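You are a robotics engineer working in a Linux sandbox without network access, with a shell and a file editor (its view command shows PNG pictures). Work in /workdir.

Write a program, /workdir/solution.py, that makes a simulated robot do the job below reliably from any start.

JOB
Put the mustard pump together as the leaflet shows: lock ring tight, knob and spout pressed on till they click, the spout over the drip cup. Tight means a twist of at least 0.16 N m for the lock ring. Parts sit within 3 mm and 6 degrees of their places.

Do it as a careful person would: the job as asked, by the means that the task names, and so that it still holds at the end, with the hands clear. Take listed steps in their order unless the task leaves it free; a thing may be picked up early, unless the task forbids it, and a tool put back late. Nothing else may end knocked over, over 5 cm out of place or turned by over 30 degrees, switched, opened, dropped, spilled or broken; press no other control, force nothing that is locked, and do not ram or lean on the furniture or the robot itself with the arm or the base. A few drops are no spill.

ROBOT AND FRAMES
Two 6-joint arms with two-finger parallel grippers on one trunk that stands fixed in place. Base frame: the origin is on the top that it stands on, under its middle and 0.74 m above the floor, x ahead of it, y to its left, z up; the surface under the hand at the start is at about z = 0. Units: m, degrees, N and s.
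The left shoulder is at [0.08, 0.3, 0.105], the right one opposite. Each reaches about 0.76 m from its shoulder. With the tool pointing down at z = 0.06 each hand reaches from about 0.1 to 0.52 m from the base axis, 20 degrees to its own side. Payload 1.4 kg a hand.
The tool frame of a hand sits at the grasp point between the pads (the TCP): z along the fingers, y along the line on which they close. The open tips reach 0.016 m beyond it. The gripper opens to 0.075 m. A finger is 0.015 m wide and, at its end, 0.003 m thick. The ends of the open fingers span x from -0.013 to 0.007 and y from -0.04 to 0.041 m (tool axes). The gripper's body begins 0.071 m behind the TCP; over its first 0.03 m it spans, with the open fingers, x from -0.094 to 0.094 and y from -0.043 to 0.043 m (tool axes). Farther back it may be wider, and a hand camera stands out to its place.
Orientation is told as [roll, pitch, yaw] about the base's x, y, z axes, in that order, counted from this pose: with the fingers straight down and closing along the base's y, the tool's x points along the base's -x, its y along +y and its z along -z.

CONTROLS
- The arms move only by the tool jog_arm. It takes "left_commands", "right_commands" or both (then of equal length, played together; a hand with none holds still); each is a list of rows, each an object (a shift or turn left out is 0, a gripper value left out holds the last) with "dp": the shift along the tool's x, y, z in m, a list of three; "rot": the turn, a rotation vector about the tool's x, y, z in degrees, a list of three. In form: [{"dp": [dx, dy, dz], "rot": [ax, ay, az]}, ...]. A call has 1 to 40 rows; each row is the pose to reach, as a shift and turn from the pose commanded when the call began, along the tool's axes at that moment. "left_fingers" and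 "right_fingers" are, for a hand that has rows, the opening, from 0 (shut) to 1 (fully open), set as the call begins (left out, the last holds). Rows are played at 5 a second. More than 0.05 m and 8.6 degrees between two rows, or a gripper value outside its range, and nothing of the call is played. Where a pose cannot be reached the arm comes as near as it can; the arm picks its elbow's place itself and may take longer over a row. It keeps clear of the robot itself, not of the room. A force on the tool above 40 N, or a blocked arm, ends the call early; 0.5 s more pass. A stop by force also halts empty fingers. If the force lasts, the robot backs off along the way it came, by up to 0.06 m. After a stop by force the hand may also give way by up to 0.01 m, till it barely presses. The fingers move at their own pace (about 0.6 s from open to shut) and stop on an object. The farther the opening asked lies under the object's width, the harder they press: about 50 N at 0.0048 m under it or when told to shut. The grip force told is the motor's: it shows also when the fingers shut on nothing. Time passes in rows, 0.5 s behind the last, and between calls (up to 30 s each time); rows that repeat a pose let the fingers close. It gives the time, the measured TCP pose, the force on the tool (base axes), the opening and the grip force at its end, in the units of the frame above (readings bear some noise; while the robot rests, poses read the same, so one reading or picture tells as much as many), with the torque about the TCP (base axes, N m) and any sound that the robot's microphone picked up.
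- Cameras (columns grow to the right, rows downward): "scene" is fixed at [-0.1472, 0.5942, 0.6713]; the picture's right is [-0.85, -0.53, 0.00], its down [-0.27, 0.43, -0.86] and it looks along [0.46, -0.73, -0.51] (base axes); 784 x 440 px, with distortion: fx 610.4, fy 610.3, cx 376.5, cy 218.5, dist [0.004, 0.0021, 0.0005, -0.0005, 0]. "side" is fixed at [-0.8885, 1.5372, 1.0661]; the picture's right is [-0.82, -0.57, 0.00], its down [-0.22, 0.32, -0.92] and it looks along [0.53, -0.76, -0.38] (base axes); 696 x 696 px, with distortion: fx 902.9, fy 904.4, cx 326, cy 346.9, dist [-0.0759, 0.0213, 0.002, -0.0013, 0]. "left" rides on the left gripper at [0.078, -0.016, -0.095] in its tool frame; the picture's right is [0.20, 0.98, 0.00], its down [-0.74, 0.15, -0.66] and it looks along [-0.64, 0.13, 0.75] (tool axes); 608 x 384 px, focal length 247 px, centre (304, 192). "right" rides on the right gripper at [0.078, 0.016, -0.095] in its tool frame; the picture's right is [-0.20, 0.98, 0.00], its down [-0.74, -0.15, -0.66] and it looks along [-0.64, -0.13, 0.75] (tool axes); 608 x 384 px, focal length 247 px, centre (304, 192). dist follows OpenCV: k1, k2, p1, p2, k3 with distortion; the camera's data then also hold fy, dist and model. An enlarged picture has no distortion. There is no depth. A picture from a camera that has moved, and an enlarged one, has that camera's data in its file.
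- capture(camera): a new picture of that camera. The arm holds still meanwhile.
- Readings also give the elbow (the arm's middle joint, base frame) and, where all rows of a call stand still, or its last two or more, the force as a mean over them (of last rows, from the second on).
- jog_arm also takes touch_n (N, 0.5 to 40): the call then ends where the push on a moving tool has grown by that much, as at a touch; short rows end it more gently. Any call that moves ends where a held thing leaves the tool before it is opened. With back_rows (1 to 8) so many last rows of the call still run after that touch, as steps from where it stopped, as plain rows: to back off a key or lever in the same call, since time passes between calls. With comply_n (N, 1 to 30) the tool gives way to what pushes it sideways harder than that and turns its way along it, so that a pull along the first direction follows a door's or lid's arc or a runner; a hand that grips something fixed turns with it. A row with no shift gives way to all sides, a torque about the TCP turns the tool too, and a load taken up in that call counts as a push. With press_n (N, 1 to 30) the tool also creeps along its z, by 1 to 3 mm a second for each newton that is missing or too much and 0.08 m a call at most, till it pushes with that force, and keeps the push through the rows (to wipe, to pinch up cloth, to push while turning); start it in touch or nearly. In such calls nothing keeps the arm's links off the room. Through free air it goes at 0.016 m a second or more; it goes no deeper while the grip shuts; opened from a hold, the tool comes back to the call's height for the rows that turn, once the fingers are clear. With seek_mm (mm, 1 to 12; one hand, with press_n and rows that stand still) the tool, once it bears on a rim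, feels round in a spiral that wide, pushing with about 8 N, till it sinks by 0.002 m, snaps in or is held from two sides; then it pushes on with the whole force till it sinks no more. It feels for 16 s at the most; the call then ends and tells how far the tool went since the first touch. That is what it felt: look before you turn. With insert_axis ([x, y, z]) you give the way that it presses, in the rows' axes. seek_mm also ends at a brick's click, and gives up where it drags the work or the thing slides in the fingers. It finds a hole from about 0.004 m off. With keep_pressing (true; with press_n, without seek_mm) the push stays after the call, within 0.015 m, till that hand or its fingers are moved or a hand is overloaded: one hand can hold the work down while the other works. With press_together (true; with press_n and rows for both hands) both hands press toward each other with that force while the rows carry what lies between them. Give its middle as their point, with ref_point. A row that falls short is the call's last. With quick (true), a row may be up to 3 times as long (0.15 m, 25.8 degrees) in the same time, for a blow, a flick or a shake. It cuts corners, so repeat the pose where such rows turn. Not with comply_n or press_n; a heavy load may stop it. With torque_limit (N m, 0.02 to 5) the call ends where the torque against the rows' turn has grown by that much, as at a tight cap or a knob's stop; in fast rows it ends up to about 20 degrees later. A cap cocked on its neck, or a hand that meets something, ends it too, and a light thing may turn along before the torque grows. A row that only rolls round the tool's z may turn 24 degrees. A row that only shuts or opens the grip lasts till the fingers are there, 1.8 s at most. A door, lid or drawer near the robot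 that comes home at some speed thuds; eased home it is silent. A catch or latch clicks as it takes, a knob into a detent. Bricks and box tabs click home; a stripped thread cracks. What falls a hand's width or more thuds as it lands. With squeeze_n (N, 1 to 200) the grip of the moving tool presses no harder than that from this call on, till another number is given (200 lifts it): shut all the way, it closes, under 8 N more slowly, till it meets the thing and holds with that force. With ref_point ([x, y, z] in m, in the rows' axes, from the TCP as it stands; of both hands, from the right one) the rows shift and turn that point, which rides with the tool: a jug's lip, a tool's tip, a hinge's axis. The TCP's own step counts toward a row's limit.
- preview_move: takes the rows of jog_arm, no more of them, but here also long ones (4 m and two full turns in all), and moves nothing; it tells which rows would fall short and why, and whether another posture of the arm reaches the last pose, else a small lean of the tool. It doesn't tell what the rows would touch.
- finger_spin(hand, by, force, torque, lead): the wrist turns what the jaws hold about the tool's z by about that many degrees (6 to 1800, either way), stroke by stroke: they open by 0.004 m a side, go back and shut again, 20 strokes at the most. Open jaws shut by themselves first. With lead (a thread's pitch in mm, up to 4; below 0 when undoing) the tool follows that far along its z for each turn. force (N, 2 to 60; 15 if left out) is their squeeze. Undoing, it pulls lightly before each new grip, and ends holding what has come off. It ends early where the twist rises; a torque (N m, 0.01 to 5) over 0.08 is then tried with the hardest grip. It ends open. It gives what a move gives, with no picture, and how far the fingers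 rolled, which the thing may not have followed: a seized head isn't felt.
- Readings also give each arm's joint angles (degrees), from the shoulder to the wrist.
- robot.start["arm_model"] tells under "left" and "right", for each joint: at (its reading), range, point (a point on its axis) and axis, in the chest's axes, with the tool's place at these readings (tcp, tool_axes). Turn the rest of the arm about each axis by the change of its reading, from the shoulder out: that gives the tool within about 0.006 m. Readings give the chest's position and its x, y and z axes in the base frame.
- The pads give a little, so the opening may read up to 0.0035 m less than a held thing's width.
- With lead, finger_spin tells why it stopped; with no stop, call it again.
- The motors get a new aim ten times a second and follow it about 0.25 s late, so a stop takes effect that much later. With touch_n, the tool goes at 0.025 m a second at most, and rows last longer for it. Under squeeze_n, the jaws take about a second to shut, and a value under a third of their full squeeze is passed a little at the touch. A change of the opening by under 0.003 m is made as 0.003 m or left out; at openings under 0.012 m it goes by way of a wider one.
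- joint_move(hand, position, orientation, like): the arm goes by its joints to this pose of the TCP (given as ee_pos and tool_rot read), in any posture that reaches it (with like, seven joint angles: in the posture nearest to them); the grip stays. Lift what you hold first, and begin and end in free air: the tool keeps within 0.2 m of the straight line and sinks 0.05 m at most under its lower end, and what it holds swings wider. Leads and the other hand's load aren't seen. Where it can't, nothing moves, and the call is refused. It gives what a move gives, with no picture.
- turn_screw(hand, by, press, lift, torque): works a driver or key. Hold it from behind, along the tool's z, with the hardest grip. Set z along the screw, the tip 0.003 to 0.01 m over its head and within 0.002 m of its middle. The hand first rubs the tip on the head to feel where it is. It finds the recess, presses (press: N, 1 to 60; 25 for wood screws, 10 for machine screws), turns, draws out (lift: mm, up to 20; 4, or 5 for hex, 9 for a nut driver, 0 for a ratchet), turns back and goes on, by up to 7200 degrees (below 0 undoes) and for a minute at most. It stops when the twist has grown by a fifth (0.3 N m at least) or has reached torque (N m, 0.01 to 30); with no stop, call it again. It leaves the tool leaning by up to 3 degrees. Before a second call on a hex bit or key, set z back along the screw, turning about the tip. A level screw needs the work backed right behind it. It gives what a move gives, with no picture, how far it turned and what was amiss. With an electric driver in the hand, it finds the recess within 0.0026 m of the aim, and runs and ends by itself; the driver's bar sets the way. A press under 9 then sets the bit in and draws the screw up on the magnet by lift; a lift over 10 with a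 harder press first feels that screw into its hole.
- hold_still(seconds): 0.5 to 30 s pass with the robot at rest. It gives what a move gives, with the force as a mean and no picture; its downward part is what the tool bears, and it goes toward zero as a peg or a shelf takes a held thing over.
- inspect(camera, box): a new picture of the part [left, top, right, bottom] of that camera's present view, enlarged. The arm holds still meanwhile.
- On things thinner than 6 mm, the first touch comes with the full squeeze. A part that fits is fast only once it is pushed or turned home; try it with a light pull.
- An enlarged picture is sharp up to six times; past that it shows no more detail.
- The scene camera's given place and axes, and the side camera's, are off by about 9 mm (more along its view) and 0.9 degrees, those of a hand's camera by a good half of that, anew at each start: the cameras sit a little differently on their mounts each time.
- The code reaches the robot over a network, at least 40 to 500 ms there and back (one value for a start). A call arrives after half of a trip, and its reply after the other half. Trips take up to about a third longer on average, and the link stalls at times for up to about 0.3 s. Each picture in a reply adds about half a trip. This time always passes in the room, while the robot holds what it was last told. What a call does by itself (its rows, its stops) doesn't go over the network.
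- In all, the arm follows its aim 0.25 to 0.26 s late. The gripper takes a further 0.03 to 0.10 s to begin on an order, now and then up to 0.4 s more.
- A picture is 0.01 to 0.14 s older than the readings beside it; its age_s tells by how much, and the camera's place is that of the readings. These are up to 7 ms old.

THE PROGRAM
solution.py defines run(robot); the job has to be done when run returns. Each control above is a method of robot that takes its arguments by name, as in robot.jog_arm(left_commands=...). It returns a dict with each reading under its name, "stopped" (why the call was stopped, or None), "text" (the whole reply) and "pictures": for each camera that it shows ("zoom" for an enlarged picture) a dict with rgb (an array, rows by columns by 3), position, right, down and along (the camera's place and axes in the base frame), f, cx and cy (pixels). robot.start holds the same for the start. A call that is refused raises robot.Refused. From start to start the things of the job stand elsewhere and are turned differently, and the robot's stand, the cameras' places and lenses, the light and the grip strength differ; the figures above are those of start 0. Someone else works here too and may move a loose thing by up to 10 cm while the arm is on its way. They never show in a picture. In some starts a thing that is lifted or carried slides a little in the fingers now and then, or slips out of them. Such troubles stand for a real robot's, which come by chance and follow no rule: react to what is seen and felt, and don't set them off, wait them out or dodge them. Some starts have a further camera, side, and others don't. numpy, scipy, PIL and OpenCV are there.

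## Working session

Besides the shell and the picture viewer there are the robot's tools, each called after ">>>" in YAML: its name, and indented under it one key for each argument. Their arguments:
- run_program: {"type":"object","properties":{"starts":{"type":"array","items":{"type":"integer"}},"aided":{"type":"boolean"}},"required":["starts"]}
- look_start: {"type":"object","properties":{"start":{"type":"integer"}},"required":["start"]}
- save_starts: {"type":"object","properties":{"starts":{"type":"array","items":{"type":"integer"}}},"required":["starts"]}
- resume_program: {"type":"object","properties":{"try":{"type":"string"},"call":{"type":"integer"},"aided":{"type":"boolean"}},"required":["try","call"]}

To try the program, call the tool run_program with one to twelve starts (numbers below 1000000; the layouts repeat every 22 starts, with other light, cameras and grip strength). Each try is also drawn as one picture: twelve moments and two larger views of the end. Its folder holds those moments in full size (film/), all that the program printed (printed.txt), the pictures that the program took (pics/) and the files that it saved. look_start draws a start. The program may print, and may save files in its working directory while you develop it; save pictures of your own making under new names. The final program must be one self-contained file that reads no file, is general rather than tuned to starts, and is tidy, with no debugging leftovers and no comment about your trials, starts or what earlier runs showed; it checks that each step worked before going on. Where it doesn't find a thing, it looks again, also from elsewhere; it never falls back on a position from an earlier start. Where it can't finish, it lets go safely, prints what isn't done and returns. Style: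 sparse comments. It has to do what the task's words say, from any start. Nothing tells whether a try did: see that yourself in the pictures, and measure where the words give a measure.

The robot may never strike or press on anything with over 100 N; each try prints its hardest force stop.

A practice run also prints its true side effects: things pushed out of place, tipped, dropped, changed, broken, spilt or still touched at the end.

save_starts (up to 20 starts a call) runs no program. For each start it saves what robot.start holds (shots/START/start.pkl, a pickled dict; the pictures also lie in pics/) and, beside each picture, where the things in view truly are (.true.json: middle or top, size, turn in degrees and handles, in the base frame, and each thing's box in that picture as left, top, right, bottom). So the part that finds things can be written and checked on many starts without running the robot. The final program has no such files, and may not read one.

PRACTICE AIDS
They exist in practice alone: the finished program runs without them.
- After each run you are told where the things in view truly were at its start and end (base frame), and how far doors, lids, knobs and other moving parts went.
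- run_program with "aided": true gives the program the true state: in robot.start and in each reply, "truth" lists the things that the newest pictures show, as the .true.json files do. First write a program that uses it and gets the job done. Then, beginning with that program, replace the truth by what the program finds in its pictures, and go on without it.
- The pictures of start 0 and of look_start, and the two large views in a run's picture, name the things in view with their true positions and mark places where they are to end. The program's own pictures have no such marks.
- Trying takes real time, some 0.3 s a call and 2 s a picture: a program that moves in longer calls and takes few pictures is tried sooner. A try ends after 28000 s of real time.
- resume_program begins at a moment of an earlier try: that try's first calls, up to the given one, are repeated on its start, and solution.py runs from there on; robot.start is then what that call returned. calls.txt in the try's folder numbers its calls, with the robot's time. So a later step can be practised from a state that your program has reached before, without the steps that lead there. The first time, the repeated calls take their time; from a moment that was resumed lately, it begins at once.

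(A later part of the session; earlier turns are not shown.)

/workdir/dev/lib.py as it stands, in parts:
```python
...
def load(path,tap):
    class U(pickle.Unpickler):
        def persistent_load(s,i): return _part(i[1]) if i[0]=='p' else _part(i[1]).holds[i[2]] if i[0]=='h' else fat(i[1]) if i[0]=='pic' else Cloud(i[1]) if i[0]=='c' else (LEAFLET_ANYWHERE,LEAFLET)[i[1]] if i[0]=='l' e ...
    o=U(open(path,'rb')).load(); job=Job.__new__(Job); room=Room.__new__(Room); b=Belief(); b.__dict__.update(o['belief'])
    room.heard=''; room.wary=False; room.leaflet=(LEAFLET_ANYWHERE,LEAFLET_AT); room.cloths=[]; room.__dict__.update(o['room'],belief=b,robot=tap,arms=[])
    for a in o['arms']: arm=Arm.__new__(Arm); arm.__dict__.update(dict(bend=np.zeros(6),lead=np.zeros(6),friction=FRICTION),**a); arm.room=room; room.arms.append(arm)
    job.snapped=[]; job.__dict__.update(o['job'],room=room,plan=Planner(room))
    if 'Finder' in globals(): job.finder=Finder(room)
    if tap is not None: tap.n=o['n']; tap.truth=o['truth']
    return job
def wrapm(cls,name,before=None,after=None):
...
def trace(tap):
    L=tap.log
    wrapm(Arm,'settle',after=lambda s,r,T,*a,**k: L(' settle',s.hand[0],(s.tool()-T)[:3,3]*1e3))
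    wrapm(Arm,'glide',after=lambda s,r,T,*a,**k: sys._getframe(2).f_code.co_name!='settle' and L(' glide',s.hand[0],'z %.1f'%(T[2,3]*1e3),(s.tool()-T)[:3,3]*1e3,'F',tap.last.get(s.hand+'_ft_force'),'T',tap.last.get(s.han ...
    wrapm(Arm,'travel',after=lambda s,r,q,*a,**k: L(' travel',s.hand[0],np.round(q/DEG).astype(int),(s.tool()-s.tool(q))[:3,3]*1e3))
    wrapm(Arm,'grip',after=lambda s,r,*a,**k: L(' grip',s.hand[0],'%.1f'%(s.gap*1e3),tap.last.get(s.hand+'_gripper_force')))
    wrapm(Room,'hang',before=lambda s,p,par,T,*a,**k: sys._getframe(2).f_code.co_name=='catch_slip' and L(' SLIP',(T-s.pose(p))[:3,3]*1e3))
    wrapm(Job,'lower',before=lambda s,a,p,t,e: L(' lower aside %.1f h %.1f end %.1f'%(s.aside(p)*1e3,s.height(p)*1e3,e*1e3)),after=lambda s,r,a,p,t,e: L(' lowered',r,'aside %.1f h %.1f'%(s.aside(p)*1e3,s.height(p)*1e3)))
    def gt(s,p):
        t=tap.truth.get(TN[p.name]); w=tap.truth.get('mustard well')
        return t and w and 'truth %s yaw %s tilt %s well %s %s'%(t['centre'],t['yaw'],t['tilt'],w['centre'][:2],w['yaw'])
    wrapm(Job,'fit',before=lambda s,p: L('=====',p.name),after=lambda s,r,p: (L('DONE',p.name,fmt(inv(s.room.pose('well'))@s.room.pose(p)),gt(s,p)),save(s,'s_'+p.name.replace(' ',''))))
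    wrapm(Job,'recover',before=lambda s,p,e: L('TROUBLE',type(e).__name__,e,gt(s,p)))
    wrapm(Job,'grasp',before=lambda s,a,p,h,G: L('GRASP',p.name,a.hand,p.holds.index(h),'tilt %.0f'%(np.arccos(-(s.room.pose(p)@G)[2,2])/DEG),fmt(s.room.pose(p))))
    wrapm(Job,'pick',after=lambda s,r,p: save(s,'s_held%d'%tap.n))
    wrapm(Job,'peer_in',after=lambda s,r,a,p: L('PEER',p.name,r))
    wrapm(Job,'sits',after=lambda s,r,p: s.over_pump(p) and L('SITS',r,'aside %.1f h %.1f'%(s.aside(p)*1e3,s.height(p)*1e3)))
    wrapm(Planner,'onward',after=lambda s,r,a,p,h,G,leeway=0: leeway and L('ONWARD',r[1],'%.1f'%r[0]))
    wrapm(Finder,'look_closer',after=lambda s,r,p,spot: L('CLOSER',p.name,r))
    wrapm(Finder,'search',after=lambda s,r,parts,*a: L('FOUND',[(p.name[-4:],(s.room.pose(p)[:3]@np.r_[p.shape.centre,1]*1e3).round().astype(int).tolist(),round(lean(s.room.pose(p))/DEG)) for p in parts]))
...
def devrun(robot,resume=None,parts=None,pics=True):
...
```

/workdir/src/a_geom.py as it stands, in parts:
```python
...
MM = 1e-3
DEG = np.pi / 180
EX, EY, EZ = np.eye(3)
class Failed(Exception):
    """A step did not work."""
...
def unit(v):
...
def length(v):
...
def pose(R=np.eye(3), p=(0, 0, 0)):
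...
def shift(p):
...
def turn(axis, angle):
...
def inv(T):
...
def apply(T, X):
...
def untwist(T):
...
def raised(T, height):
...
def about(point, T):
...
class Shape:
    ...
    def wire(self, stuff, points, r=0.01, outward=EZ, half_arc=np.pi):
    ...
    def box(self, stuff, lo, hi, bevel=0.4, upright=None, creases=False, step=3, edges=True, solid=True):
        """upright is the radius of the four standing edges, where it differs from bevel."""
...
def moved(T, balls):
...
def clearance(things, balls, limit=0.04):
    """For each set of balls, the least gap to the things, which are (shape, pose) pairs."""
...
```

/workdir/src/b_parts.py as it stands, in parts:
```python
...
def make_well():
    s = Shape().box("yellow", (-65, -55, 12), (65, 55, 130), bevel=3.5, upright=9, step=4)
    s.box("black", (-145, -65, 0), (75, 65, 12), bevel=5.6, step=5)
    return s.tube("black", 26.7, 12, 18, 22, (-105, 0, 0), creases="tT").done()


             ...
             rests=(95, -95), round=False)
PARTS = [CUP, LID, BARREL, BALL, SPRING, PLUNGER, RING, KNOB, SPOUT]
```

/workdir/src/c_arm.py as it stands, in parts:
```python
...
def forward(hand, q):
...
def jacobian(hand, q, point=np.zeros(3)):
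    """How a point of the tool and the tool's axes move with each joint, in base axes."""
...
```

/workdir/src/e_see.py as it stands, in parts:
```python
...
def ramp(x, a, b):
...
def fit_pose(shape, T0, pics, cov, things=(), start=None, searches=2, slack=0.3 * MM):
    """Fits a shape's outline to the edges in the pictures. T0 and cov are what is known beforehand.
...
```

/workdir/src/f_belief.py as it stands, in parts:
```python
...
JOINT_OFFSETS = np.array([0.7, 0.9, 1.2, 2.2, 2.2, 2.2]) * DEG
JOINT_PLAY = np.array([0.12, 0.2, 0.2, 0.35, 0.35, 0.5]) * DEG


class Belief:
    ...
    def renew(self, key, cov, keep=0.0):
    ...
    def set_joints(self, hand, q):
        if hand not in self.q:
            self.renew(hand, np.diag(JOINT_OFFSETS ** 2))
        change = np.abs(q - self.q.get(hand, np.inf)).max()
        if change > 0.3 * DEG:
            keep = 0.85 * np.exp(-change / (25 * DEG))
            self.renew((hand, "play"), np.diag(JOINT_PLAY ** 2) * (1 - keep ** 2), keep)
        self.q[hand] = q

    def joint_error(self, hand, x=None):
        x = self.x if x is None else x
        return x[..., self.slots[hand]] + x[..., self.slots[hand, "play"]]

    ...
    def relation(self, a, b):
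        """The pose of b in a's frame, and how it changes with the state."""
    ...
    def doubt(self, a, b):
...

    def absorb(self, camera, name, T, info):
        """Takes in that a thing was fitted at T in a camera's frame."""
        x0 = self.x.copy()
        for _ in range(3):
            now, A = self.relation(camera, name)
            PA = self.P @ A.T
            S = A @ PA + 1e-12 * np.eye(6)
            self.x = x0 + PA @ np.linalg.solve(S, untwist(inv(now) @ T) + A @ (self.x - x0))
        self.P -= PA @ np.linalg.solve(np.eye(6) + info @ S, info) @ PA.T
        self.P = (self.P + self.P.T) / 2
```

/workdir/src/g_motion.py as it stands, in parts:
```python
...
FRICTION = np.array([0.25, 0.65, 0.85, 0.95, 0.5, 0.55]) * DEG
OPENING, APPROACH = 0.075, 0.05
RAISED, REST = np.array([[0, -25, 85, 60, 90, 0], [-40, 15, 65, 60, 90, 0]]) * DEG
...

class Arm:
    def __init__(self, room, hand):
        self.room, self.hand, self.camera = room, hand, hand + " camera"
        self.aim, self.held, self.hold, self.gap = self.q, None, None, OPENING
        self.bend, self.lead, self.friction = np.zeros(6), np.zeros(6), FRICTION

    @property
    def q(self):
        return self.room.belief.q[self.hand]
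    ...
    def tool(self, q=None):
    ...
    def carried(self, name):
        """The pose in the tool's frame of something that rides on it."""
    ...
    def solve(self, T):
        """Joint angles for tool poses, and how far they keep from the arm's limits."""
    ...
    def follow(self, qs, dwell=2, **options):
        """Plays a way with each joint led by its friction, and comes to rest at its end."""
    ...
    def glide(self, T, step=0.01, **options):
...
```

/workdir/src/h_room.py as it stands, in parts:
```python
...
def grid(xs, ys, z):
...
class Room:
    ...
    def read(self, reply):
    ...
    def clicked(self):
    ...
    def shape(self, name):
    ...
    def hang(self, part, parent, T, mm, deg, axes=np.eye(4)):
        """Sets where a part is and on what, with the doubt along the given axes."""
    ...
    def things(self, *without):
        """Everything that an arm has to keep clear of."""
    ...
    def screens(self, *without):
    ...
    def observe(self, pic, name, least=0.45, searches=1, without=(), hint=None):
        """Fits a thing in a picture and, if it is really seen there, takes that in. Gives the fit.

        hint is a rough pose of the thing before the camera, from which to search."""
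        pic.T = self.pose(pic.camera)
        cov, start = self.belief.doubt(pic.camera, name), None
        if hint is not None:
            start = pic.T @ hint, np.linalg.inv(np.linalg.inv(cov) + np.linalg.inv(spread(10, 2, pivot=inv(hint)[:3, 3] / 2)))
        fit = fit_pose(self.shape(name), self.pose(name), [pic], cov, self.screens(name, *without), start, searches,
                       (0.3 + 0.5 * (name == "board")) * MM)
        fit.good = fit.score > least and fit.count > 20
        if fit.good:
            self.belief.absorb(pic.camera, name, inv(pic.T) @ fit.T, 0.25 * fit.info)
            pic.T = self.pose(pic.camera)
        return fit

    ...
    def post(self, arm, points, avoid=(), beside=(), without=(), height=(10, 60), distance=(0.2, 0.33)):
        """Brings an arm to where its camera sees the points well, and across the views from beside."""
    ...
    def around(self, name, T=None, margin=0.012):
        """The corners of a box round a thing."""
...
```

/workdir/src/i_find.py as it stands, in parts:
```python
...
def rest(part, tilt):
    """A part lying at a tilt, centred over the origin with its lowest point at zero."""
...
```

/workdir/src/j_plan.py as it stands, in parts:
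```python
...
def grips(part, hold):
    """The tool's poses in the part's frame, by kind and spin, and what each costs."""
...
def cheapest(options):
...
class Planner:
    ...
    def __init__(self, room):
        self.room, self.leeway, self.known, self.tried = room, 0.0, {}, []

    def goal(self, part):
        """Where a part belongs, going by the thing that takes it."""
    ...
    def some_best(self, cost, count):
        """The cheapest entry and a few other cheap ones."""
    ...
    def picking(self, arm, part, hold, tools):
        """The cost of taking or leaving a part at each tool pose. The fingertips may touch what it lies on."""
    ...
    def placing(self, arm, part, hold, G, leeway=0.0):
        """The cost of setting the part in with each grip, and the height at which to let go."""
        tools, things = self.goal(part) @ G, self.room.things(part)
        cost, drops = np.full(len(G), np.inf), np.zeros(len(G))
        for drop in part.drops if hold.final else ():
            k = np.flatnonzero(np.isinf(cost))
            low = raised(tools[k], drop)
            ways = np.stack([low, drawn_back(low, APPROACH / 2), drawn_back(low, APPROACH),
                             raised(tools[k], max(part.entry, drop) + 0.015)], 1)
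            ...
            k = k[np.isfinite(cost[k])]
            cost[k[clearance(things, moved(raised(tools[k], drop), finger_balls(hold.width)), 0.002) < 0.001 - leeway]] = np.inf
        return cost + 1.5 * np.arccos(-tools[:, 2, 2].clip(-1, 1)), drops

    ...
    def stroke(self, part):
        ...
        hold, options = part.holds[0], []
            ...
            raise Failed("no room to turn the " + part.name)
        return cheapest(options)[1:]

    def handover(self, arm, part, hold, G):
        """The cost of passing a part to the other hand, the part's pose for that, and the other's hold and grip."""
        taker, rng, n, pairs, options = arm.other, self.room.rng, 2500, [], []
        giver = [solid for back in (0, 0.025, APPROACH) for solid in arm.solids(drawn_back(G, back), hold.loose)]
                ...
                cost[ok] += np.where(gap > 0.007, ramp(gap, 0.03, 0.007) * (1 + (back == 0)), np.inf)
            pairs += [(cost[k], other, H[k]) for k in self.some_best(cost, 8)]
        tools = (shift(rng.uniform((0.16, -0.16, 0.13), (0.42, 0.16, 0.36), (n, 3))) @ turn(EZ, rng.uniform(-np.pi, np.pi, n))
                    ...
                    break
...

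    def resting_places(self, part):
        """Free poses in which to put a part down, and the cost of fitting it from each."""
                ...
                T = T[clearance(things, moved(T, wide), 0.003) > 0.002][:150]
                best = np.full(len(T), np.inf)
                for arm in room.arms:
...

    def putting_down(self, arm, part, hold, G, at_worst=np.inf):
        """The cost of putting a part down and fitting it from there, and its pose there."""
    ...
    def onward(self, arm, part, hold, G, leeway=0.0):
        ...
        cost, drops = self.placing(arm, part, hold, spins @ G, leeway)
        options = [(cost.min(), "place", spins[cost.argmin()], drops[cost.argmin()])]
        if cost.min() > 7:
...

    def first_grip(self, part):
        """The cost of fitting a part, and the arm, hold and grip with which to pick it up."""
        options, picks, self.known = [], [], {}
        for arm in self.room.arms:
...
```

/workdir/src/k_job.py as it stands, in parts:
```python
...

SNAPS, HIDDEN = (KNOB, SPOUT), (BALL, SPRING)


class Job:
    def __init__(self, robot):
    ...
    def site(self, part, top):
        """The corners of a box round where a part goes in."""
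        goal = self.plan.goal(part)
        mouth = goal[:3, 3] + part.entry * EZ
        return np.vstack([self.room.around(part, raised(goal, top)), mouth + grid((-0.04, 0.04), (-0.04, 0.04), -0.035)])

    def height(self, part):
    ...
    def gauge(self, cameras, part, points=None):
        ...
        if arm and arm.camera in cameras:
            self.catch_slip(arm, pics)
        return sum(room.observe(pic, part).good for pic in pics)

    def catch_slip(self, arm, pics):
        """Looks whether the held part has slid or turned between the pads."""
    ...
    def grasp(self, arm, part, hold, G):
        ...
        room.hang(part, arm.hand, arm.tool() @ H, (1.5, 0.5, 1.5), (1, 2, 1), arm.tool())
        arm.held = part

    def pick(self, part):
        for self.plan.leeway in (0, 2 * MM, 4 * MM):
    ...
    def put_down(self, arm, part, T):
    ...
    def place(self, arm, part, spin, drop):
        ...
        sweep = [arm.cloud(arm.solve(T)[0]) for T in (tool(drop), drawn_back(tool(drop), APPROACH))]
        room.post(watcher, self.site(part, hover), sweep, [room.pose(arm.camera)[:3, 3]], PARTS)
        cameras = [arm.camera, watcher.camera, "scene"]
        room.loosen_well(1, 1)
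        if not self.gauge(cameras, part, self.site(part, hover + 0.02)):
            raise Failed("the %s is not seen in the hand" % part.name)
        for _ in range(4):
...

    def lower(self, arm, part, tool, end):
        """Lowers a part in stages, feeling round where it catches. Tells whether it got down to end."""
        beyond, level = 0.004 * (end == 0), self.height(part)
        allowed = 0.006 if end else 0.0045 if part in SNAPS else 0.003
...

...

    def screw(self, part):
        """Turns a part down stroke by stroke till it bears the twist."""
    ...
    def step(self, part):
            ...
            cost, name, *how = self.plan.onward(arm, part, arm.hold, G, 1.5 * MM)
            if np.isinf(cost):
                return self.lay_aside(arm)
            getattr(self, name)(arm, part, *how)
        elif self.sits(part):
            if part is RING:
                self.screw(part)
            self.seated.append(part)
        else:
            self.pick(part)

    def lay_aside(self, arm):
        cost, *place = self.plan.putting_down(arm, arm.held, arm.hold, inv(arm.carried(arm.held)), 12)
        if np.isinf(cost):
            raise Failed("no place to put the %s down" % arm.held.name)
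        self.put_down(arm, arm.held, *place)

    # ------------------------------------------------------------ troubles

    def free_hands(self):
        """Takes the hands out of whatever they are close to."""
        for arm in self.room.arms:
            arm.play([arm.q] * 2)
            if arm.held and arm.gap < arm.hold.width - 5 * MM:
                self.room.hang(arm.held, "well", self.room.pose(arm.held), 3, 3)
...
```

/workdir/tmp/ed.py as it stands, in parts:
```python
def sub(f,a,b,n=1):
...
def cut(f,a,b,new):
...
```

View /workdir/tmp/m.jpg

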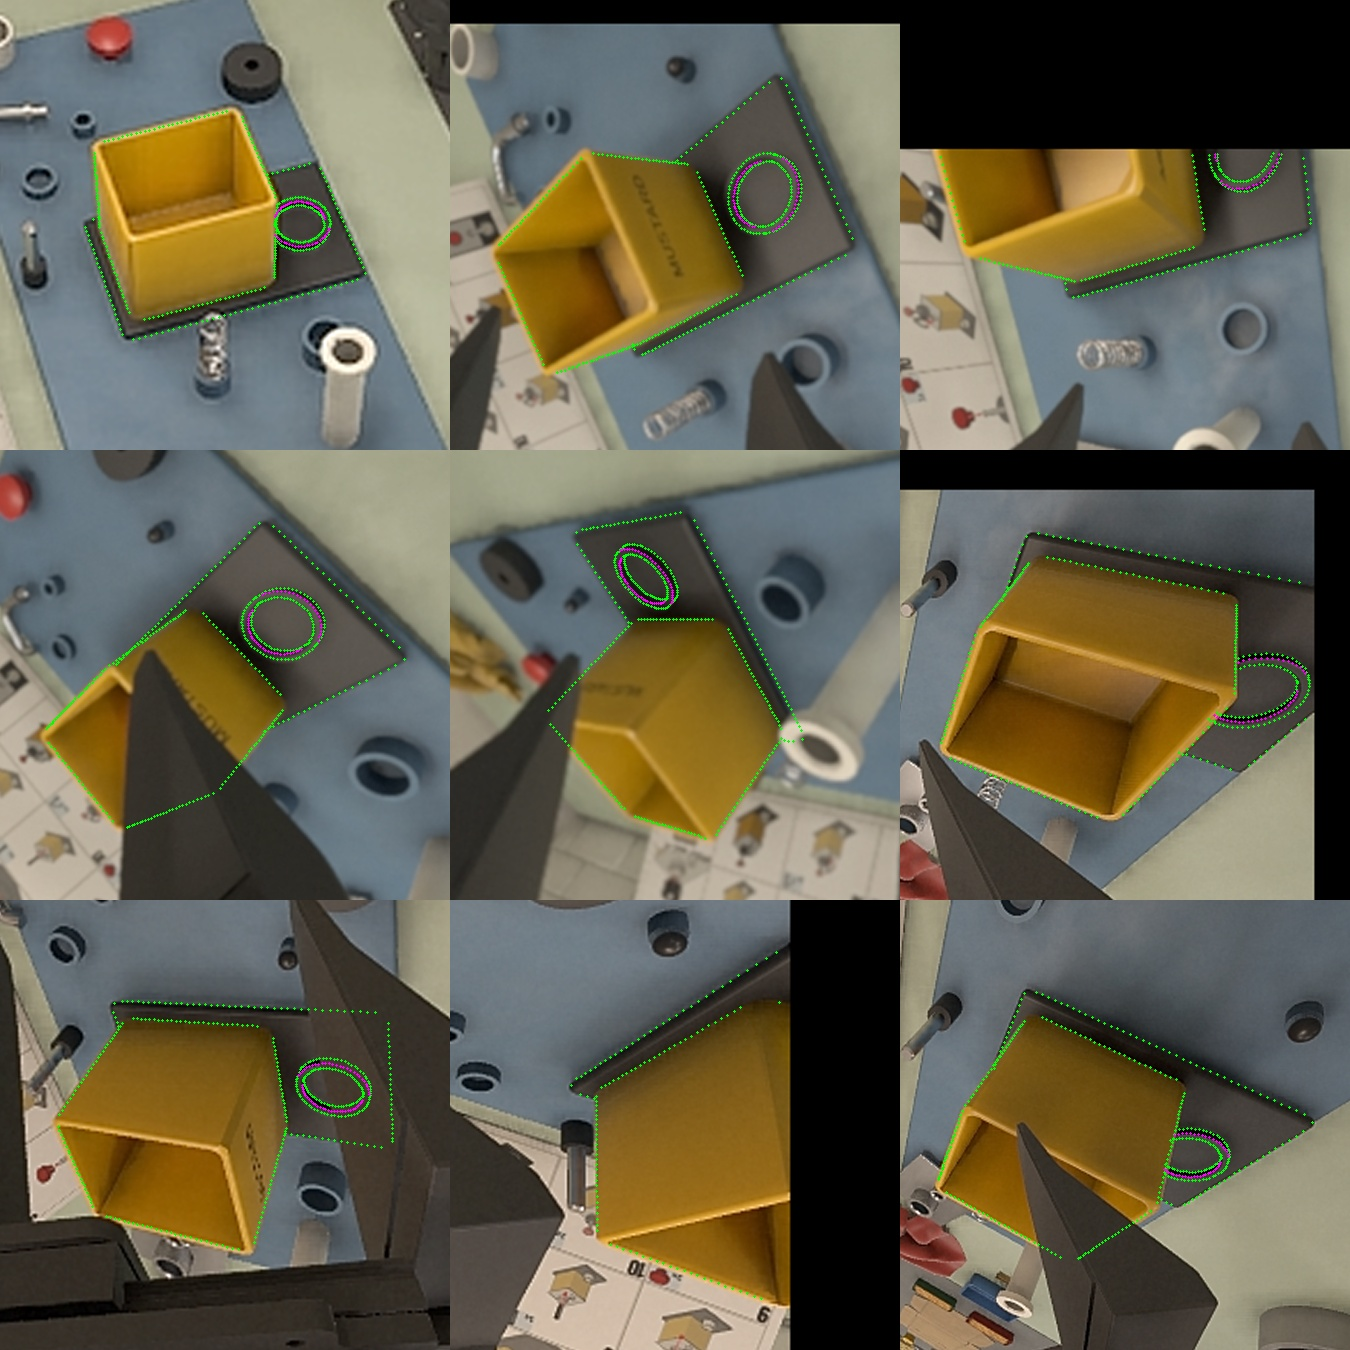

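```bash
cd /workdir; cat src/c_arm.py; grep "travel l" runs/032_start7/log.txt | tail -3; cat tmp/all.sh tmp/p2.py; cat tmp/ed.py
```

```text
# ---------------------------------------------------------------- the arms

SIDE = {"left": 1, "right": -1}
DOWN = pose(np.diag([-1.0, 1, -1]))
UPPER_ARM, FOREARM, ELBOW_KINK = 0.264, np.hypot(0.245, 0.06), np.arctan2(0.06, 0.245)
WRIST = np.array([-0.044, 0, -0.1662])
LIMITS = np.array([[-148, -88, 2, -88, 2, -118], [173, 118, 175, 88, 178, 118]]) * DEG


def links(hand, q):
    """The frames at the shoulder, the elbow, the two wrist joints and the tool."""
    s, q = SIDE[hand], np.moveaxis(q, -1, 0)
    shoulder = shift([0.06, 0.3 * s, 0.105]) @ turn(EZ, -s * q[0]) @ shift([0.02, 0, 0]) @ turn(EY, q[1])
    elbow = shoulder @ shift([0, 0, UPPER_ARM]) @ turn(EY, q[2] - np.pi / 2)
    pitch = elbow @ shift([0.245, 0, 0.06]) @ turn(EY, q[3] - np.pi / 2)
    yaw = pitch @ shift([0, 0, -0.074]) @ turn(EX, s * (q[4] - np.pi / 2))
    return shoulder, elbow, pitch, yaw, yaw @ turn(EZ, s * q[5]) @ DOWN @ shift(-WRIST)


def forward(hand, q):
    return links(hand, q)[-1]


def inverse(hand, T):
    """Joint angles for tool poses, and how much reach is left."""
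    s = SIDE[hand]
    x, y, z = (T[..., :3, k] for k in range(3))
    W = T[..., :3, :3] @ WRIST + T[..., :3, 3] - [0.06, 0.3 * s, 0.105]
    az = np.arctan2(W[..., 1], W[..., 0])
    c, n = np.cos(az), np.sin(az)
    tilt = np.arctan2(z[..., 0] * c + z[..., 1] * n, -z[..., 2])
    axis = np.stack([c * np.cos(tilt), n * np.cos(tilt), np.sin(tilt)], -1)
    r = np.hypot(W[..., 0], W[..., 1]) - 0.02 - 0.074 * np.sin(tilt)
    h = W[..., 2] + 0.074 * np.cos(tilt)
    d = np.hypot(r, h)
    q1 = np.arctan2(r, h) - np.arccos(np.clip((UPPER_ARM ** 2 + d * d - FOREARM ** 2) / (2 * UPPER_ARM * d), -1, 1))
    q2 = np.arccos(np.clip((d * d - UPPER_ARM ** 2 - FOREARM ** 2) / (2 * UPPER_ARM * FOREARM), -1, 1)) + ELBOW_KINK
    q4 = np.pi / 2 + s * np.arcsin(np.clip(z[..., 1] * c - z[..., 0] * n, -1, 1))
    q5 = s * np.arctan2(-(y * axis).sum(-1), -(x * axis).sum(-1))
    return np.stack([-s * az, q1, q2, np.pi - tilt - q1 - q2, q4, q5], -1), UPPER_ARM + FOREARM - d


def jacobian(hand, q, point=np.zeros(3)):
    """How a point of the tool and the tool's axes move with each joint, in base axes."""
    T = forward(hand, q + np.vstack([np.zeros(6), np.eye(6) * 1e-5]))
    X = T[:, :3, :3] @ point + T[:, :3, 3]
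    w = Rotation.from_matrix(T[1:, :3, :3] @ T[0, :3, :3].T).as_rotvec()
    return np.hstack([X[1:] - X[0], w]).T / 1e-5
#357 t612 c73  travel l [ 25 -12 148 -76  21 -32] [ 0.43 -0.48 -1.27]
#376 t639 c74  travel l [ 46  22  77  24  41 -26] [-1.94  1.74  0.15]
#414 t704 c78  travel l [-40  15  65  60  90   0] [ 3.24 -1.62 -4.83]
python $1 0 1 3 4 5 6 7 8 9 10 > tmp/o1.txt 2>&1 & python $1 11 13 14 15 16 17 18 19 20 21 > tmp/o2.txt 2>&1; wait; cat tmp/o1.txt tmp/o2.txt | sed 's/\b0\././g; s/np.float64//g'
exec(open('/workdir/dev/lib.py').read())
for n in [int(a) for a in sys.argv[1:]]:
    tap=type('T',(),{})(); job=load(f'dev/lay{n}.pkl',tap); room=job.room; out=[]; t0=time.time()
    for part in PARTS:
        t1=time.time(); c,*r=job.plan.first_grip(part)
        if np.isinf(c): out.append('%s NONE'%part.name[-4:].upper())
        else:
            arm,hold,G=r; T=room.pose(part)@G; o=job.plan.onward(arm,part,hold,G)
            if c>4.5 or o[1]!='place': out.append('%s %s%d t%.0f %.1f %s %.1f (%.0fs)'%(part.name[-4:],arm.hand[0],part.holds.index(hold),np.arccos(-T[2,2])/DEG,c,o[1],o[0],time.time()-t1))
        room.hang(part,'well',room.pose('well')@part.seat,1,1); job.seated.append(part)
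    print(n,'%.0fs'%(time.time()-t0),' | '.join(out),flush=True)
def sub(f,a,b,n=1):
    f=f if '/' in f else __import__('glob').glob('/workdir/src/%s*'%f)[0]
    s=open(f).read(); assert s.count(a)==n,(f,a,s.count(a)); open(f,'w').write(s.replace(a,b))
def cut(f,a,b,new):
    f=f if '/' in f else __import__('glob').glob('/workdir/src/%s*'%f)[0]
    s=open(f).read(); i=s.index(a); j=s.index(b,i+1) if b else len(s); open(f,'w').write(s[:i]+new+s[j:])
```

```bash
cd /workdir; cat > tmp/b1.py <<'E'
exec(open('/workdir/dev/lib.py').read())
q=np.array([46,26,77,24,41,-26])*DEG
for push in (20,):
    J=jacobian('left',q,np.array([0,0,-0.005]))
    dq=-J[2]*push/STIFFNESS
    d=untwist(inv(forward('left',q))@forward('left',q+dq))
    print(push,dq/DEG,length(d[:3])*1e3,length(d[3:])/DEG)
for n in (0,1,3,4,5,6,7,8,9,10,11,13,14,15,16,17,18,19,20,21):
    tap=type('T',(),{})(); job=load(f'dev/lay{n}.pkl',tap); room=job.room; out=[]
    for part in PARTS:
        if part in SNAPS:
            job.plan.known={}
            for arm in room.arms:
                hold=part.holds[0]; G,price=grips(part,hold); ok=np.isfinite(price); G=G[ok]
                c=job.plan.placing(arm,part,hold,G)[0]; ok=np.isfinite(c); G=G[ok]; c=c[ok]
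                qs=arm.solve(job.plan.goal(part)@G)[0]
                s=np.array([(jacobian(arm.hand,q)[2]**2/STIFFNESS).sum() for q in qs])*1e3
                out.append('%s %s n%d best %.1f range %.1f-%.1f'%(part.name,arm.hand[0],len(s),s[c.argmin()],s.min(),s.max()) if len(s) else '-')
        room.hang(part,'well',room.pose('well')@part.seat,1,1)
    print(n,room.pose('well')[:2,3],' | '.join(out))
E
python3 tmp/b1.py
```

```text
20 [-0.    7.15  5.49  3.76  7.52 -0.29] 116.78753244369196 17.85200248367263
0 [ 0.38 -0.25] knob l n63 best 9.0 range 7.0-9.3 | knob r n149 best 2.9 range 2.5-5.6 | spout l n75 best 8.6 range 6.5-8.7 | spout r n8 best 2.6 range 1.9-4.2
1 [ 0.38 -0.21] knob l n91 best 7.7 range 5.8-8.5 | knob r n158 best 3.2 range 2.7-5.7 | spout l n72 best 7.6 range 5.4-7.8 | spout r n10 best 2.7 range 2.0-4.2
3 [ 0.38 -0.06] knob l n151 best 5.4 range 4.1-6.9 | knob r n178 best 3.7 range 3.4-6.1 | spout l n50 best 5.8 range 3.9-6.1 | spout r n36 best 3.0 range 3.0-5.2
4 [ 0.33 -0.21] knob l n113 best 7.1 range 5.3-8.0 | knob r n134 best 2.7 range 2.3-5.4 | spout l n74 best 7.2 range 4.9-7.3 | spout r n1 best 2.3 range 2.3-2.3
5 [ 0.32 -0.21] knob l n109 best 7.2 range 5.3-8.1 | knob r n142 best 2.9 range 2.4-5.4 | spout l n74 best 7.3 range 5.0-7.5 | spout r n3 best 2.4 range 1.8-2.4
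6 [ 0.38 -0.15] knob l n119 best 7.0 range 5.3-7.9 | knob r n163 best 3.2 range 2.7-5.8 | spout l n55 best 7.1 range 4.9-7.2 | spout r n15 best 2.7 range 2.7-4.4
7 [ 0.37 -0.15] knob l n111 best 6.8 range 5.3-7.8 | knob r n173 best 3.3 range 2.8-5.8 | spout l n61 best 7.0 range 4.9-7.1 | spout r n19 best 2.8 range 2.2-4.4
8 [ 0.38 -0.21] knob l n89 best 7.8 range 6.1-8.5 | knob r n153 best 3.1 range 2.6-5.7 | spout l n73 best 7.7 range 5.3-7.8 | spout r n5 best 2.6 range 2.0-4.2
9 [ 0.33 -0.21] knob l n109 best 7.1 range 5.4-8.0 | knob r n138 best 2.8 range 2.3-5.4 | spout l n74 best 7.2 range 5.1-7.4 | spout r n2 best 2.4 range 1.8-2.4
10 [ 0.31 -0.21] knob l n112 best 7.0 range 5.4-8.2 | knob r n144 best 2.9 range 2.4-5.3 | spout l n71 best 7.5 range 5.3-7.5 | spout r n2 best 2.4 range 1.9-2.4
11 [ 0.38 -0.21] knob l n89 best 7.7 range 6.1-8.5 | knob r n159 best 3.1 range 2.6-5.7 | spout l n72 best 7.6 range 5.3-7.8 | spout r n10 best 2.7 range 2.0-4.2
13 [ 0.37 -0.21] knob l n92 best 7.8 range 6.0-8.5 | knob r n156 best 3.1 range 2.7-5.7 | spout l n72 best 7.7 range 5.2-7.8 | spout r n7 best 2.7 range 2.0-4.2
14 [ 0.38 -0.15] knob l n118 best 6.8 range 5.2-7.8 | knob r n162 best 3.1 range 2.7-5.8 | spout l n54 best 7.0 range 4.8-7.1 | spout r n14 best 2.6 range 2.6-4.4
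15 [ 0.33 -0.2 ] knob l n111 best 7.2 range 5.4-8.2 | knob r n136 best 2.7 range 2.3-5.4 | spout l n65 best 7.5 range 5.1-7.5 | spout r n1 best 2.3 range 2.3-2.3
16 [ 0.36 -0.16] knob l n114 best 6.7 range 5.3-7.8 | knob r n194 best 3.2 range 3.0-5.7 | spout l n64 best 6.9 range 4.8-7.1 | spout r n25 best 3.0 range 2.3-4.3
17 [ 0.38 -0.16] knob l n108 best 6.8 range 5.4-7.9 | knob r n163 best 3.2 range 2.7-5.8 | spout l n67 best 7.0 range 4.7-7.2 | spout r n15 best 2.7 range 2.7-4.4
18 [ 0.33 -0.2 ] knob l n113 best 6.8 range 5.3-8.1 | knob r n135 best 2.7 range 2.3-5.4 | spout l n72 best 7.3 range 4.9-7.4 | spout r n1 best 2.3 range 2.3-2.3
19 [ 0.38 -0.21] knob l n89 best 7.7 range 6.1-8.5 | knob r n154 best 3.1 range 2.6-5.7 | spout l n72 best 7.6 range 5.2-7.8 | spout r n7 best 2.7 range 2.0-4.2
20 [ 0.37 -0.11] knob l n133 best 5.9 range 4.6-7.3 | knob r n190 best 3.7 range 3.2-6.0 | spout l n52 best 6.3 range 4.0-6.6 | spout r n28 best 3.1 range 2.5-4.5
21 [ 0.37 -0.2 ] knob l n95 best 7.8 range 5.8-8.5 | knob r n165 best 3.2 range 2.7-5.7 | spout l n71 best 7.7 range 5.4-7.8 | spout r n11 best 2.8 range 2.1-4.2
```

```bash
cd /workdir; cat > tmp/e1.py <<'E'
exec(open('/workdir/tmp/ed.py').read())
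# belief
sub('f_','''JOINT_PLAY = np.array([0.12, 0.2, 0.2, 0.35, 0.35, 0.5]) * DEG
''','''JOINT_PLAY = np.array([0.12, 0.2, 0.2, 0.35, 0.35, 0.5]) * DEG
JOINT_FLEX = np.array([0.05, 0.3, 0.3, 0.3, 0.2, 0.1]) * DEG
''')
sub('f_','''            keep = 0.85 * np.exp(-change / (25 * DEG))
            self.renew((hand, "play"), np.diag(JOINT_PLAY ** 2) * (1 - keep ** 2), keep)
''','''            for kind, size, keep in (("play", JOINT_PLAY, 0.85 * np.exp(-change / (25 * DEG))),
                                     ("flex", JOINT_FLEX, np.exp(-change / (90 * DEG)))):
                self.renew((hand, kind), np.diag(size ** 2) * (1 - keep ** 2), keep)
''')
sub('f_','''        return x[..., self.slots[hand]] + x[..., self.slots[hand, "play"]]''','''        return sum(x[..., self.slots[key]] for key in (hand, (hand, "play"), (hand, "flex")))''')
sub('f_','''    def absorb(self''','''    def widen(self, a, b, factor):
        """Makes the doubt about b as seen from a so many times as large."""
        PA = self.P @ self.relation(a, b)[1].T
        self.P += (factor ** 2 - 1) * PA @ np.linalg.solve(self.doubt(a, b), PA.T)

    def absorb(self''')
cut('h_','''        fit = fit_pose(self.shape(name), self.pose(name), [pic], cov, self.screens(name, *without), start''','''            pic.T = self.pose(pic.camera)
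        return fit''','''        attempt = lambda cov, searches: fit_pose(self.shape(name), self.pose(name), [pic], cov, self.screens(name, *without),
                                                 start, searches, (0.3 + 0.5 * (name == "board")) * MM)
        fit = attempt(cov, searches)
        if fit.score < 0.55 and fit.count > 60 and hint is None:
            wider = attempt(9 * cov, 2)
            if wider.score > max(fit.score + 0.15, 0.6) and wider.count > 60:
                self.belief.widen(pic.camera, name, 2.5)
                fit = wider
        fit.good = fit.score > least and fit.count > 20
        if fit.good:
            self.belief.absorb(pic.camera, name, inv(pic.T) @ fit.T, 0.25 * ramp(fit.score, 0.25, 0.65) ** 2 * fit.info)
''')
sub('b_','''    s.box("black", (-145''','''    for x, y in ((1, 0), (0, 1), (-1, 0), (0, -1)):
        lip = [62.5 * x, 52.5 * y, 127.5] + np.outer(np.linspace(-1, 1, 22), [52 * y, 42 * x, 0])
        s.wire("yellow", lip, 2.5, unit(np.array([-x, -y, 1.0])), 45 * DEG)
    s.box("black", (-145''')
sub('b_','''PLUNGER, RING, KNOB, SPOUT]''','''PLUNGER, RING, KNOB, SPOUT]
SNAPS, HIDDEN = (KNOB, SPOUT), (BALL, SPRING)''')
sub('k_','''SNAPS, HIDDEN = (KNOB, SPOUT), (BALL, SPRING)


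''','')
sub('k_','''        mouth = goal[:3, 3] + part.entry * EZ
        return np.vstack([self.room.around(part, raised(goal, top)), mouth + grid((-0.04, 0.04), (-0.04, 0.04), -0.035)])''',
'''        below = goal[:3, 3] + grid((-0.04, 0.04), (-0.04, 0.04), part.entry - 0.035)
        return np.vstack([self.room.around(part, raised(goal, top)), self.room.around("well") if part is LID else below])''')
sub('k_','''            self.catch_slip(arm, pics)
''','''            self.catch_slip(arm, [pic for pic in pics if pic.camera == arm.camera or part is SPRING])
''')
sub('k_','''        arm.held = part

''','''        arm.held, self.plan.failures = part, Counter()

''')
sub('k_','''        room.post(watcher, self.site(part, hover), sweep, [room.pose(arm.camera)[:3, 3]], PARTS)
        cameras = [arm.camera, watcher.camera, "scene"]
''','''        cameras = [arm.camera, watcher.camera, "scene"]
        eyes = [room.pose(camera)[:3, 3] for camera in cameras[:2 if self.plan.failures["place"] else 1]]
        room.post(watcher, self.site(part, hover), sweep, eyes, PARTS)
''')
cut('k_','''        beyond, level = 0.004''','''    def screw''','''        bottom, enough = (end, end + 0.006) if end else (-0.004, part.entry / 2)
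        a = np.linspace(0, 5 * np.pi, 30)
        r = np.interp(a, [0, 4 * np.pi, 5 * np.pi], [0.001, 0.0045, 0])
        spiral, level = shift(np.c_[r * np.cos(a), r * np.sin(a), 0 * a]), max(part.entry - 0.007, bottom)
        while True:
            before = self.height(part)
            arm.glide(tool(level), 0.002)
            if self.height(part) > max(level + 0.004, enough):
                arm.follow(arm.solve(spiral @ tool(max(self.height(part) - 0.007, bottom)))[0])
            if self.height(part) > max(before - 0.002, enough):
                return False
            if level == bottom and self.height(part) <= enough:
                return True
            level = max(self.height(part) - 0.016, bottom)

    def press(self, arm, part):
        """Presses the held part harder and harder, and then rocks it, till it clicks."""
        room, start = self.room, arm.tool()
        level = lambda: raised(start, (arm.tool() - start)[2, 3])
        most = min(FURTHEST_LAG / softness(arm.hand, arm.q), 32)
        with suppress(Stopped):
            for push in np.r_[np.arange(5, most - 1, 3), most]:
                if not room.clicked():
                    arm.glide(level(), push=push)
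            if not room.clicked():
                a = np.linspace(0, 4 * np.pi, 17)
                rock = about(room.pose(part)[:3, 3], turn(EX, DEG * np.sin(a)) @ turn(EY, DEG * np.sin(a / 2)))
                arm.follow(arm.solve(rock @ level())[0], push=most)
            arm.glide(level())
        if room.clicked():
            self.snapped.append(part)

''')
sub('k_','''            if np.isinf(cost):
                return self.lay_aside(arm)
            getattr(self, name)(arm, part, *how)
''','''            if np.isinf(cost):
                return self.lay_aside(arm)
            try:
                getattr(self, name)(arm, part, *how)
            except Failed:
                self.plan.failures[name] += 1
                raise
''')
cut('k_','''    def lay_aside''','''    # ------------------------------------------------------------ troubles''','''    def lay_aside(self, arm):
        """Puts the held part down in a pose in which it rests, or else as it is."""
        part, G = arm.held, inv(arm.carried(arm.held))
        cost, *place = self.plan.putting_down(arm, part, arm.hold, G, 12)
        if np.isinf(cost):
            T = pose(self.room.pose(part)[:3, :3])
            T = self.plan.free_places(part, raised(T, -apply(T, part.balls[:, :3])[:, 2].min()))
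            cost, *place = cheapest(zip(self.plan.picking(arm, part, arm.hold, T @ G), T))
        if np.isinf(cost):
            raise Failed("no place to put the %s down" % part.name)
        self.put_down(arm, part, *place)

''')
sub('g_','''OPENING, APPROACH = 0.075, 0.05''','''OPENING, APPROACH, FURTHEST_LAG = 0.075, 0.05, 0.113''')
sub('g_','''class Arm:''','''def softness(hand, q):
    """How far the tool yields to each newton from below."""
    X = forward(hand, q[..., None, :] + np.eye(7, 6, -1) * 1e-5)[..., :3, 3]
    J = (X[..., 1:, :] - X[..., :1, :]) / 1e-5
    return length((J * J[..., 2:] / STIFFNESS[:, None]).sum(-2))


class Arm:''')
sub('j_','''        return cost + 1.5 * np.arccos(-tools[:, 2, 2].clip(-1, 1)), drops''','''        if part in SNAPS:
            cost += 3 * ramp(softness(arm.hand, arm.solve(tools)[0]), 4.5 * MM, 7.5 * MM)
        return cost + 1.5 * np.arccos(-tools[:, 2, 2].clip(-1, 1)), drops''')
sub('j_','''self.room, self.leeway, self.known, self.tried = room, 0.0, {}, []''','''self.room, self.leeway, self.known, self.tried, self.failures = room, 0.0, {}, [], Counter()''')
cut('j_','''    def resting_places''','''                best = np.full(len(T), np.inf)''','''    def free_places(self, part, posture):
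        """Free poses of a part round the board, given its posture over the origin."""
        room = self.room
        wide = np.vstack([part.balls[::2] + [x, y, 4 * MM, 0] for x in (-0.012, 0.012) for y in (-0.012, 0.012)])
        steady = (SPOTS[:, 2] == 0) | (np.abs(SPOTS[:, :2]) < np.array([0.15, 0.3]) - 0.7 * part.shape.radius).all(1)
        T = room.pose("board") @ shift(room.rng.choice(SPOTS[steady], 500)) @ turn(EZ, room.rng.uniform(0, 7, 500)) @ posture
        return T[clearance(room.things(part), moved(T, wide), 0.003) > 0.002][:150]

    def resting_places(self, part):
        """Free poses in which to put a part down, and the cost of fitting it from each."""
        if part not in self.known:
            room, places, costs = self.room, [], []
            for tilt in part.rests:
                T = self.free_places(part, rest(part, tilt))
''')
cut('j_','''        options = [(cost.min(), "place"''','''        return cheapest(options)

    def first_grip''','''        options = [(cost.min() + 1.5 * self.failures["place"] ** 2, "place", spins[cost.argmin()], drops[cost.argmin()])]
        if options[0][0] > 7:
            for name, (cost, *how) in (("hand_over", self.handover(arm, part, hold, G) if part is not LID else (np.inf,)),
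                                       ("put_down", self.putting_down(arm, part, hold, G))):
                options.append((cost + DETOUR + 1.5 * self.failures[name] ** 2, name, *how))
''')
sub('j_','''options, picks, self.known = [], [], {}''','''options, picks, self.known, self.failures = [], [], {}, Counter()''')
E
python3 tmp/e1.py; head -20 src/a_geom.py; sed -n 86,118p src/i_find.py
```

```text
"""Puts the mustard pump together: cup, lid, barrel, ball, spring, plunger, lock ring, knob, spout.

The cameras and the arms' joints are calibrated on the drying board and the well. The parts are
found by colour and fitted by their outlines. Grips and paths are planned against a model of the room.
"""
from contextlib import suppress
from functools import cache

import cv2
import numpy as np
from scipy.ndimage import gaussian_filter, gaussian_filter1d, maximum_filter
from scipy.sparse.csgraph import shortest_path
from scipy.spatial import ConvexHull
from scipy.spatial.distance import cdist
from scipy.spatial.transform import Rotation

MM = 1e-3
DEG = np.pi / 180
EX, EY, EZ = np.eye(3)

def rest(part, tilt):
    """A part lying at a tilt, centred over the origin with its lowest point at zero."""
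    T = turn(EX, tilt * DEG) @ shift(-part.shape.centre)
    return raised(T, -moved(T, part.balls)[:, 2].min())


@cache
def template(part, tilt, count=80):
    """Points just inside a part and then just outside it, the stuff nearest to each, and the share
    of the views from above in which those outside are seen against the part."""
    shape, T = part.shape, rest(part, tilt)
    X = np.random.default_rng(0).uniform(shape.lo - 0.011, shape.hi + 0.011, (8000, 3))
    X = X[(np.abs(shape.distance(X, False) - 8 * MM) < 3 * MM) & (apply(T, X)[:, 2] > 0)]
    views = (turn(EZ, np.arange(10) * 2.4) @ turn(EY, np.linspace(15, 55, 10) * DEG))[:, :3, 2] @ T[:3, :3]
    expected = np.mean([shape.hides(X - 0.2 * v, 9 * v, MM) for v in views], axis=0)
    X, expected = X[expected < 0.35][:count], expected[expected < 0.35][:count]
    stuffs, d = zip(*shape.distances(X, False))
    stuff, d = np.array([LOOKS.index(s) for s in stuffs])[np.argmin(d, 0)], np.min(d, 0)
    outward = unit(np.transpose([shape.distance(X + 1e-5 * e, False) - d for e in np.eye(3)]) * 1e5)
    return np.vstack([X - outward * (d[:, None] + 3 * MM), X]), np.r_[stuff, stuff], expected


def apart(part, A, B):
    """How far a part is moved between poses, not counting turns that leave it as it is."""
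    X = part.shape.centre + np.diag(part.shape.hi - part.shape.centre) * [not part.round, not part.round, part is not BALL]
    return length(apply(A, np.vstack([X, 2 * part.shape.centre - X])) - apply(B, np.vstack([X, 2 * part.shape.centre - X]))).max(-1)


def doubt_at_rest(part, tilt, T, mm, deg):
    flat = tilt in (0, 65, 87, 90, 95, -95, 180)
    return doubt_of(part, T, (mm, mm, mm * (0.3 if flat else 1)), (0.1 * deg, 0.1 * deg, deg) if flat else deg)
```

```bash
cd /workdir; cat > tmp/e1.py <<'E'
exec(open('/workdir/tmp/ed.py').read())
sub('a_','from contextlib','from collections import Counter\nfrom contextlib')
sub('/workdir/dev/lib.py',"b.__dict__.update(o['belief'])\n","b.__dict__.update(o['belief'])\n    for h in SIDE:\n        if (h,'flex') not in b.slots: b.renew((h,'flex'),np.diag(JOINT_FLEX**2))\n")
sub('/workdir/dev/lib.py',"    wrapm(Job,'peer_in'","    wrapm(Belief,'widen',before=lambda s,a,b,f: tap.obs.append('WIDEN'))\n    wrapm(Job,'peer_in'")
E
python3 tmp/e1.py; sh tmp/all.sh tmp/p2.py; cat > solution.py <<'E'
exec(open('/workdir/dev/lib.py').read())
def run(robot): devrun(robot)
E
```

```text
0 22s rrel l2 t18 7.2 hand_over 4.8 (5s) | pout r2 t4 14.5 hand_over 12.8 (4s)
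1 14s lid r0 t30 5.3 place 3.6 (2s) | nger r0 t60 6.6 place 3.6 (1s) | pout r4 t1 10.1 hand_over 8.8 (2s)
3 19s lid l0 t22 5.2 put_down 5.2 (2s)
4 26s lid r0 t30 5.8 place 3.8 (2s) | knob r1 t30 10.2 hand_over 9.0 (5s) | pout r3 t30 11.6 place inf (3s)
5 17s pout r5 t39 10.5 hand_over 9.9 (3s)
6 17s pout r5 t19 10.4 hand_over 9.8 (3s)
7 19s pout r4 t9 9.7 hand_over 8.2 (3s)
8 20s pout r4 t4 10.8 hand_over 9.1 (4s)
9 20s lid r0 t22 5.3 place 3.6 (2s) | pout r4 t11 10.5 hand_over 9.4 (3s)
10 26s rrel l2 t3 6.6 hand_over 4.6 (7s) | nger r1 t9 6.9 hand_over 6.1 (4s) | pout r4 t25 11.4 hand_over 8.8 (3s)
11 19s pout r4 t25 11.8 hand_over 9.4 (4s)
13 22s pout r5 t39 10.2 hand_over 9.6 (4s)
14 18s rrel l1 t11 6.6 place 4.4 (2s)
15 21s lid r0 t30 5.1 place 2.7 (2s) | knob r1 t16 10.0 hand_over 9.0 (4s)
16 19s pout r1 t31 7.3 place 3.8 (4s)
17 16s lid l0 t35 5.3 put_down 5.3 (2s) | pout r5 t29 10.8 hand_over 8.8 (2s)
18 19s pout r4 t2 9.7 hand_over 8.7 (3s)
19 20s pout l5 t32 8.3 hand_over 5.3 (3s)
20 22s lid l0 t7 5.8 put_down 5.7 (2s) | pout r1 t23 5.9 place 3.5 (2s)
21 20s rrel r0 t30 5.7 place 2.6 (3s) | pout r5 t19 13.7 hand_over 11.6 (3s)
```

```bash
cd /workdir; cat > tmp/e1.py <<'E'
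exec(open('/workdir/tmp/ed.py').read())
sub('j_','def handover(self, arm, part, hold, G):','def handover(self, arm, part, hold, G, n=2500):')
sub('j_','taker, rng, n, pairs, options = arm.other, self.room.rng, 2500, [], []','taker, rng, pairs, options = arm.other, self.room.rng, [], []')
sub('j_','self.some_best(cost, 8)]','self.some_best(cost, n // 300)]')
sub('j_','''                    break
        return cheapest(options)
''','''                    break
        return self.handover(arm, part, hold, G, 4 * n) if pairs and not options and n < 10000 else cheapest(options)
''')
E
python3 tmp/e1.py
```

```text
(no output)
```

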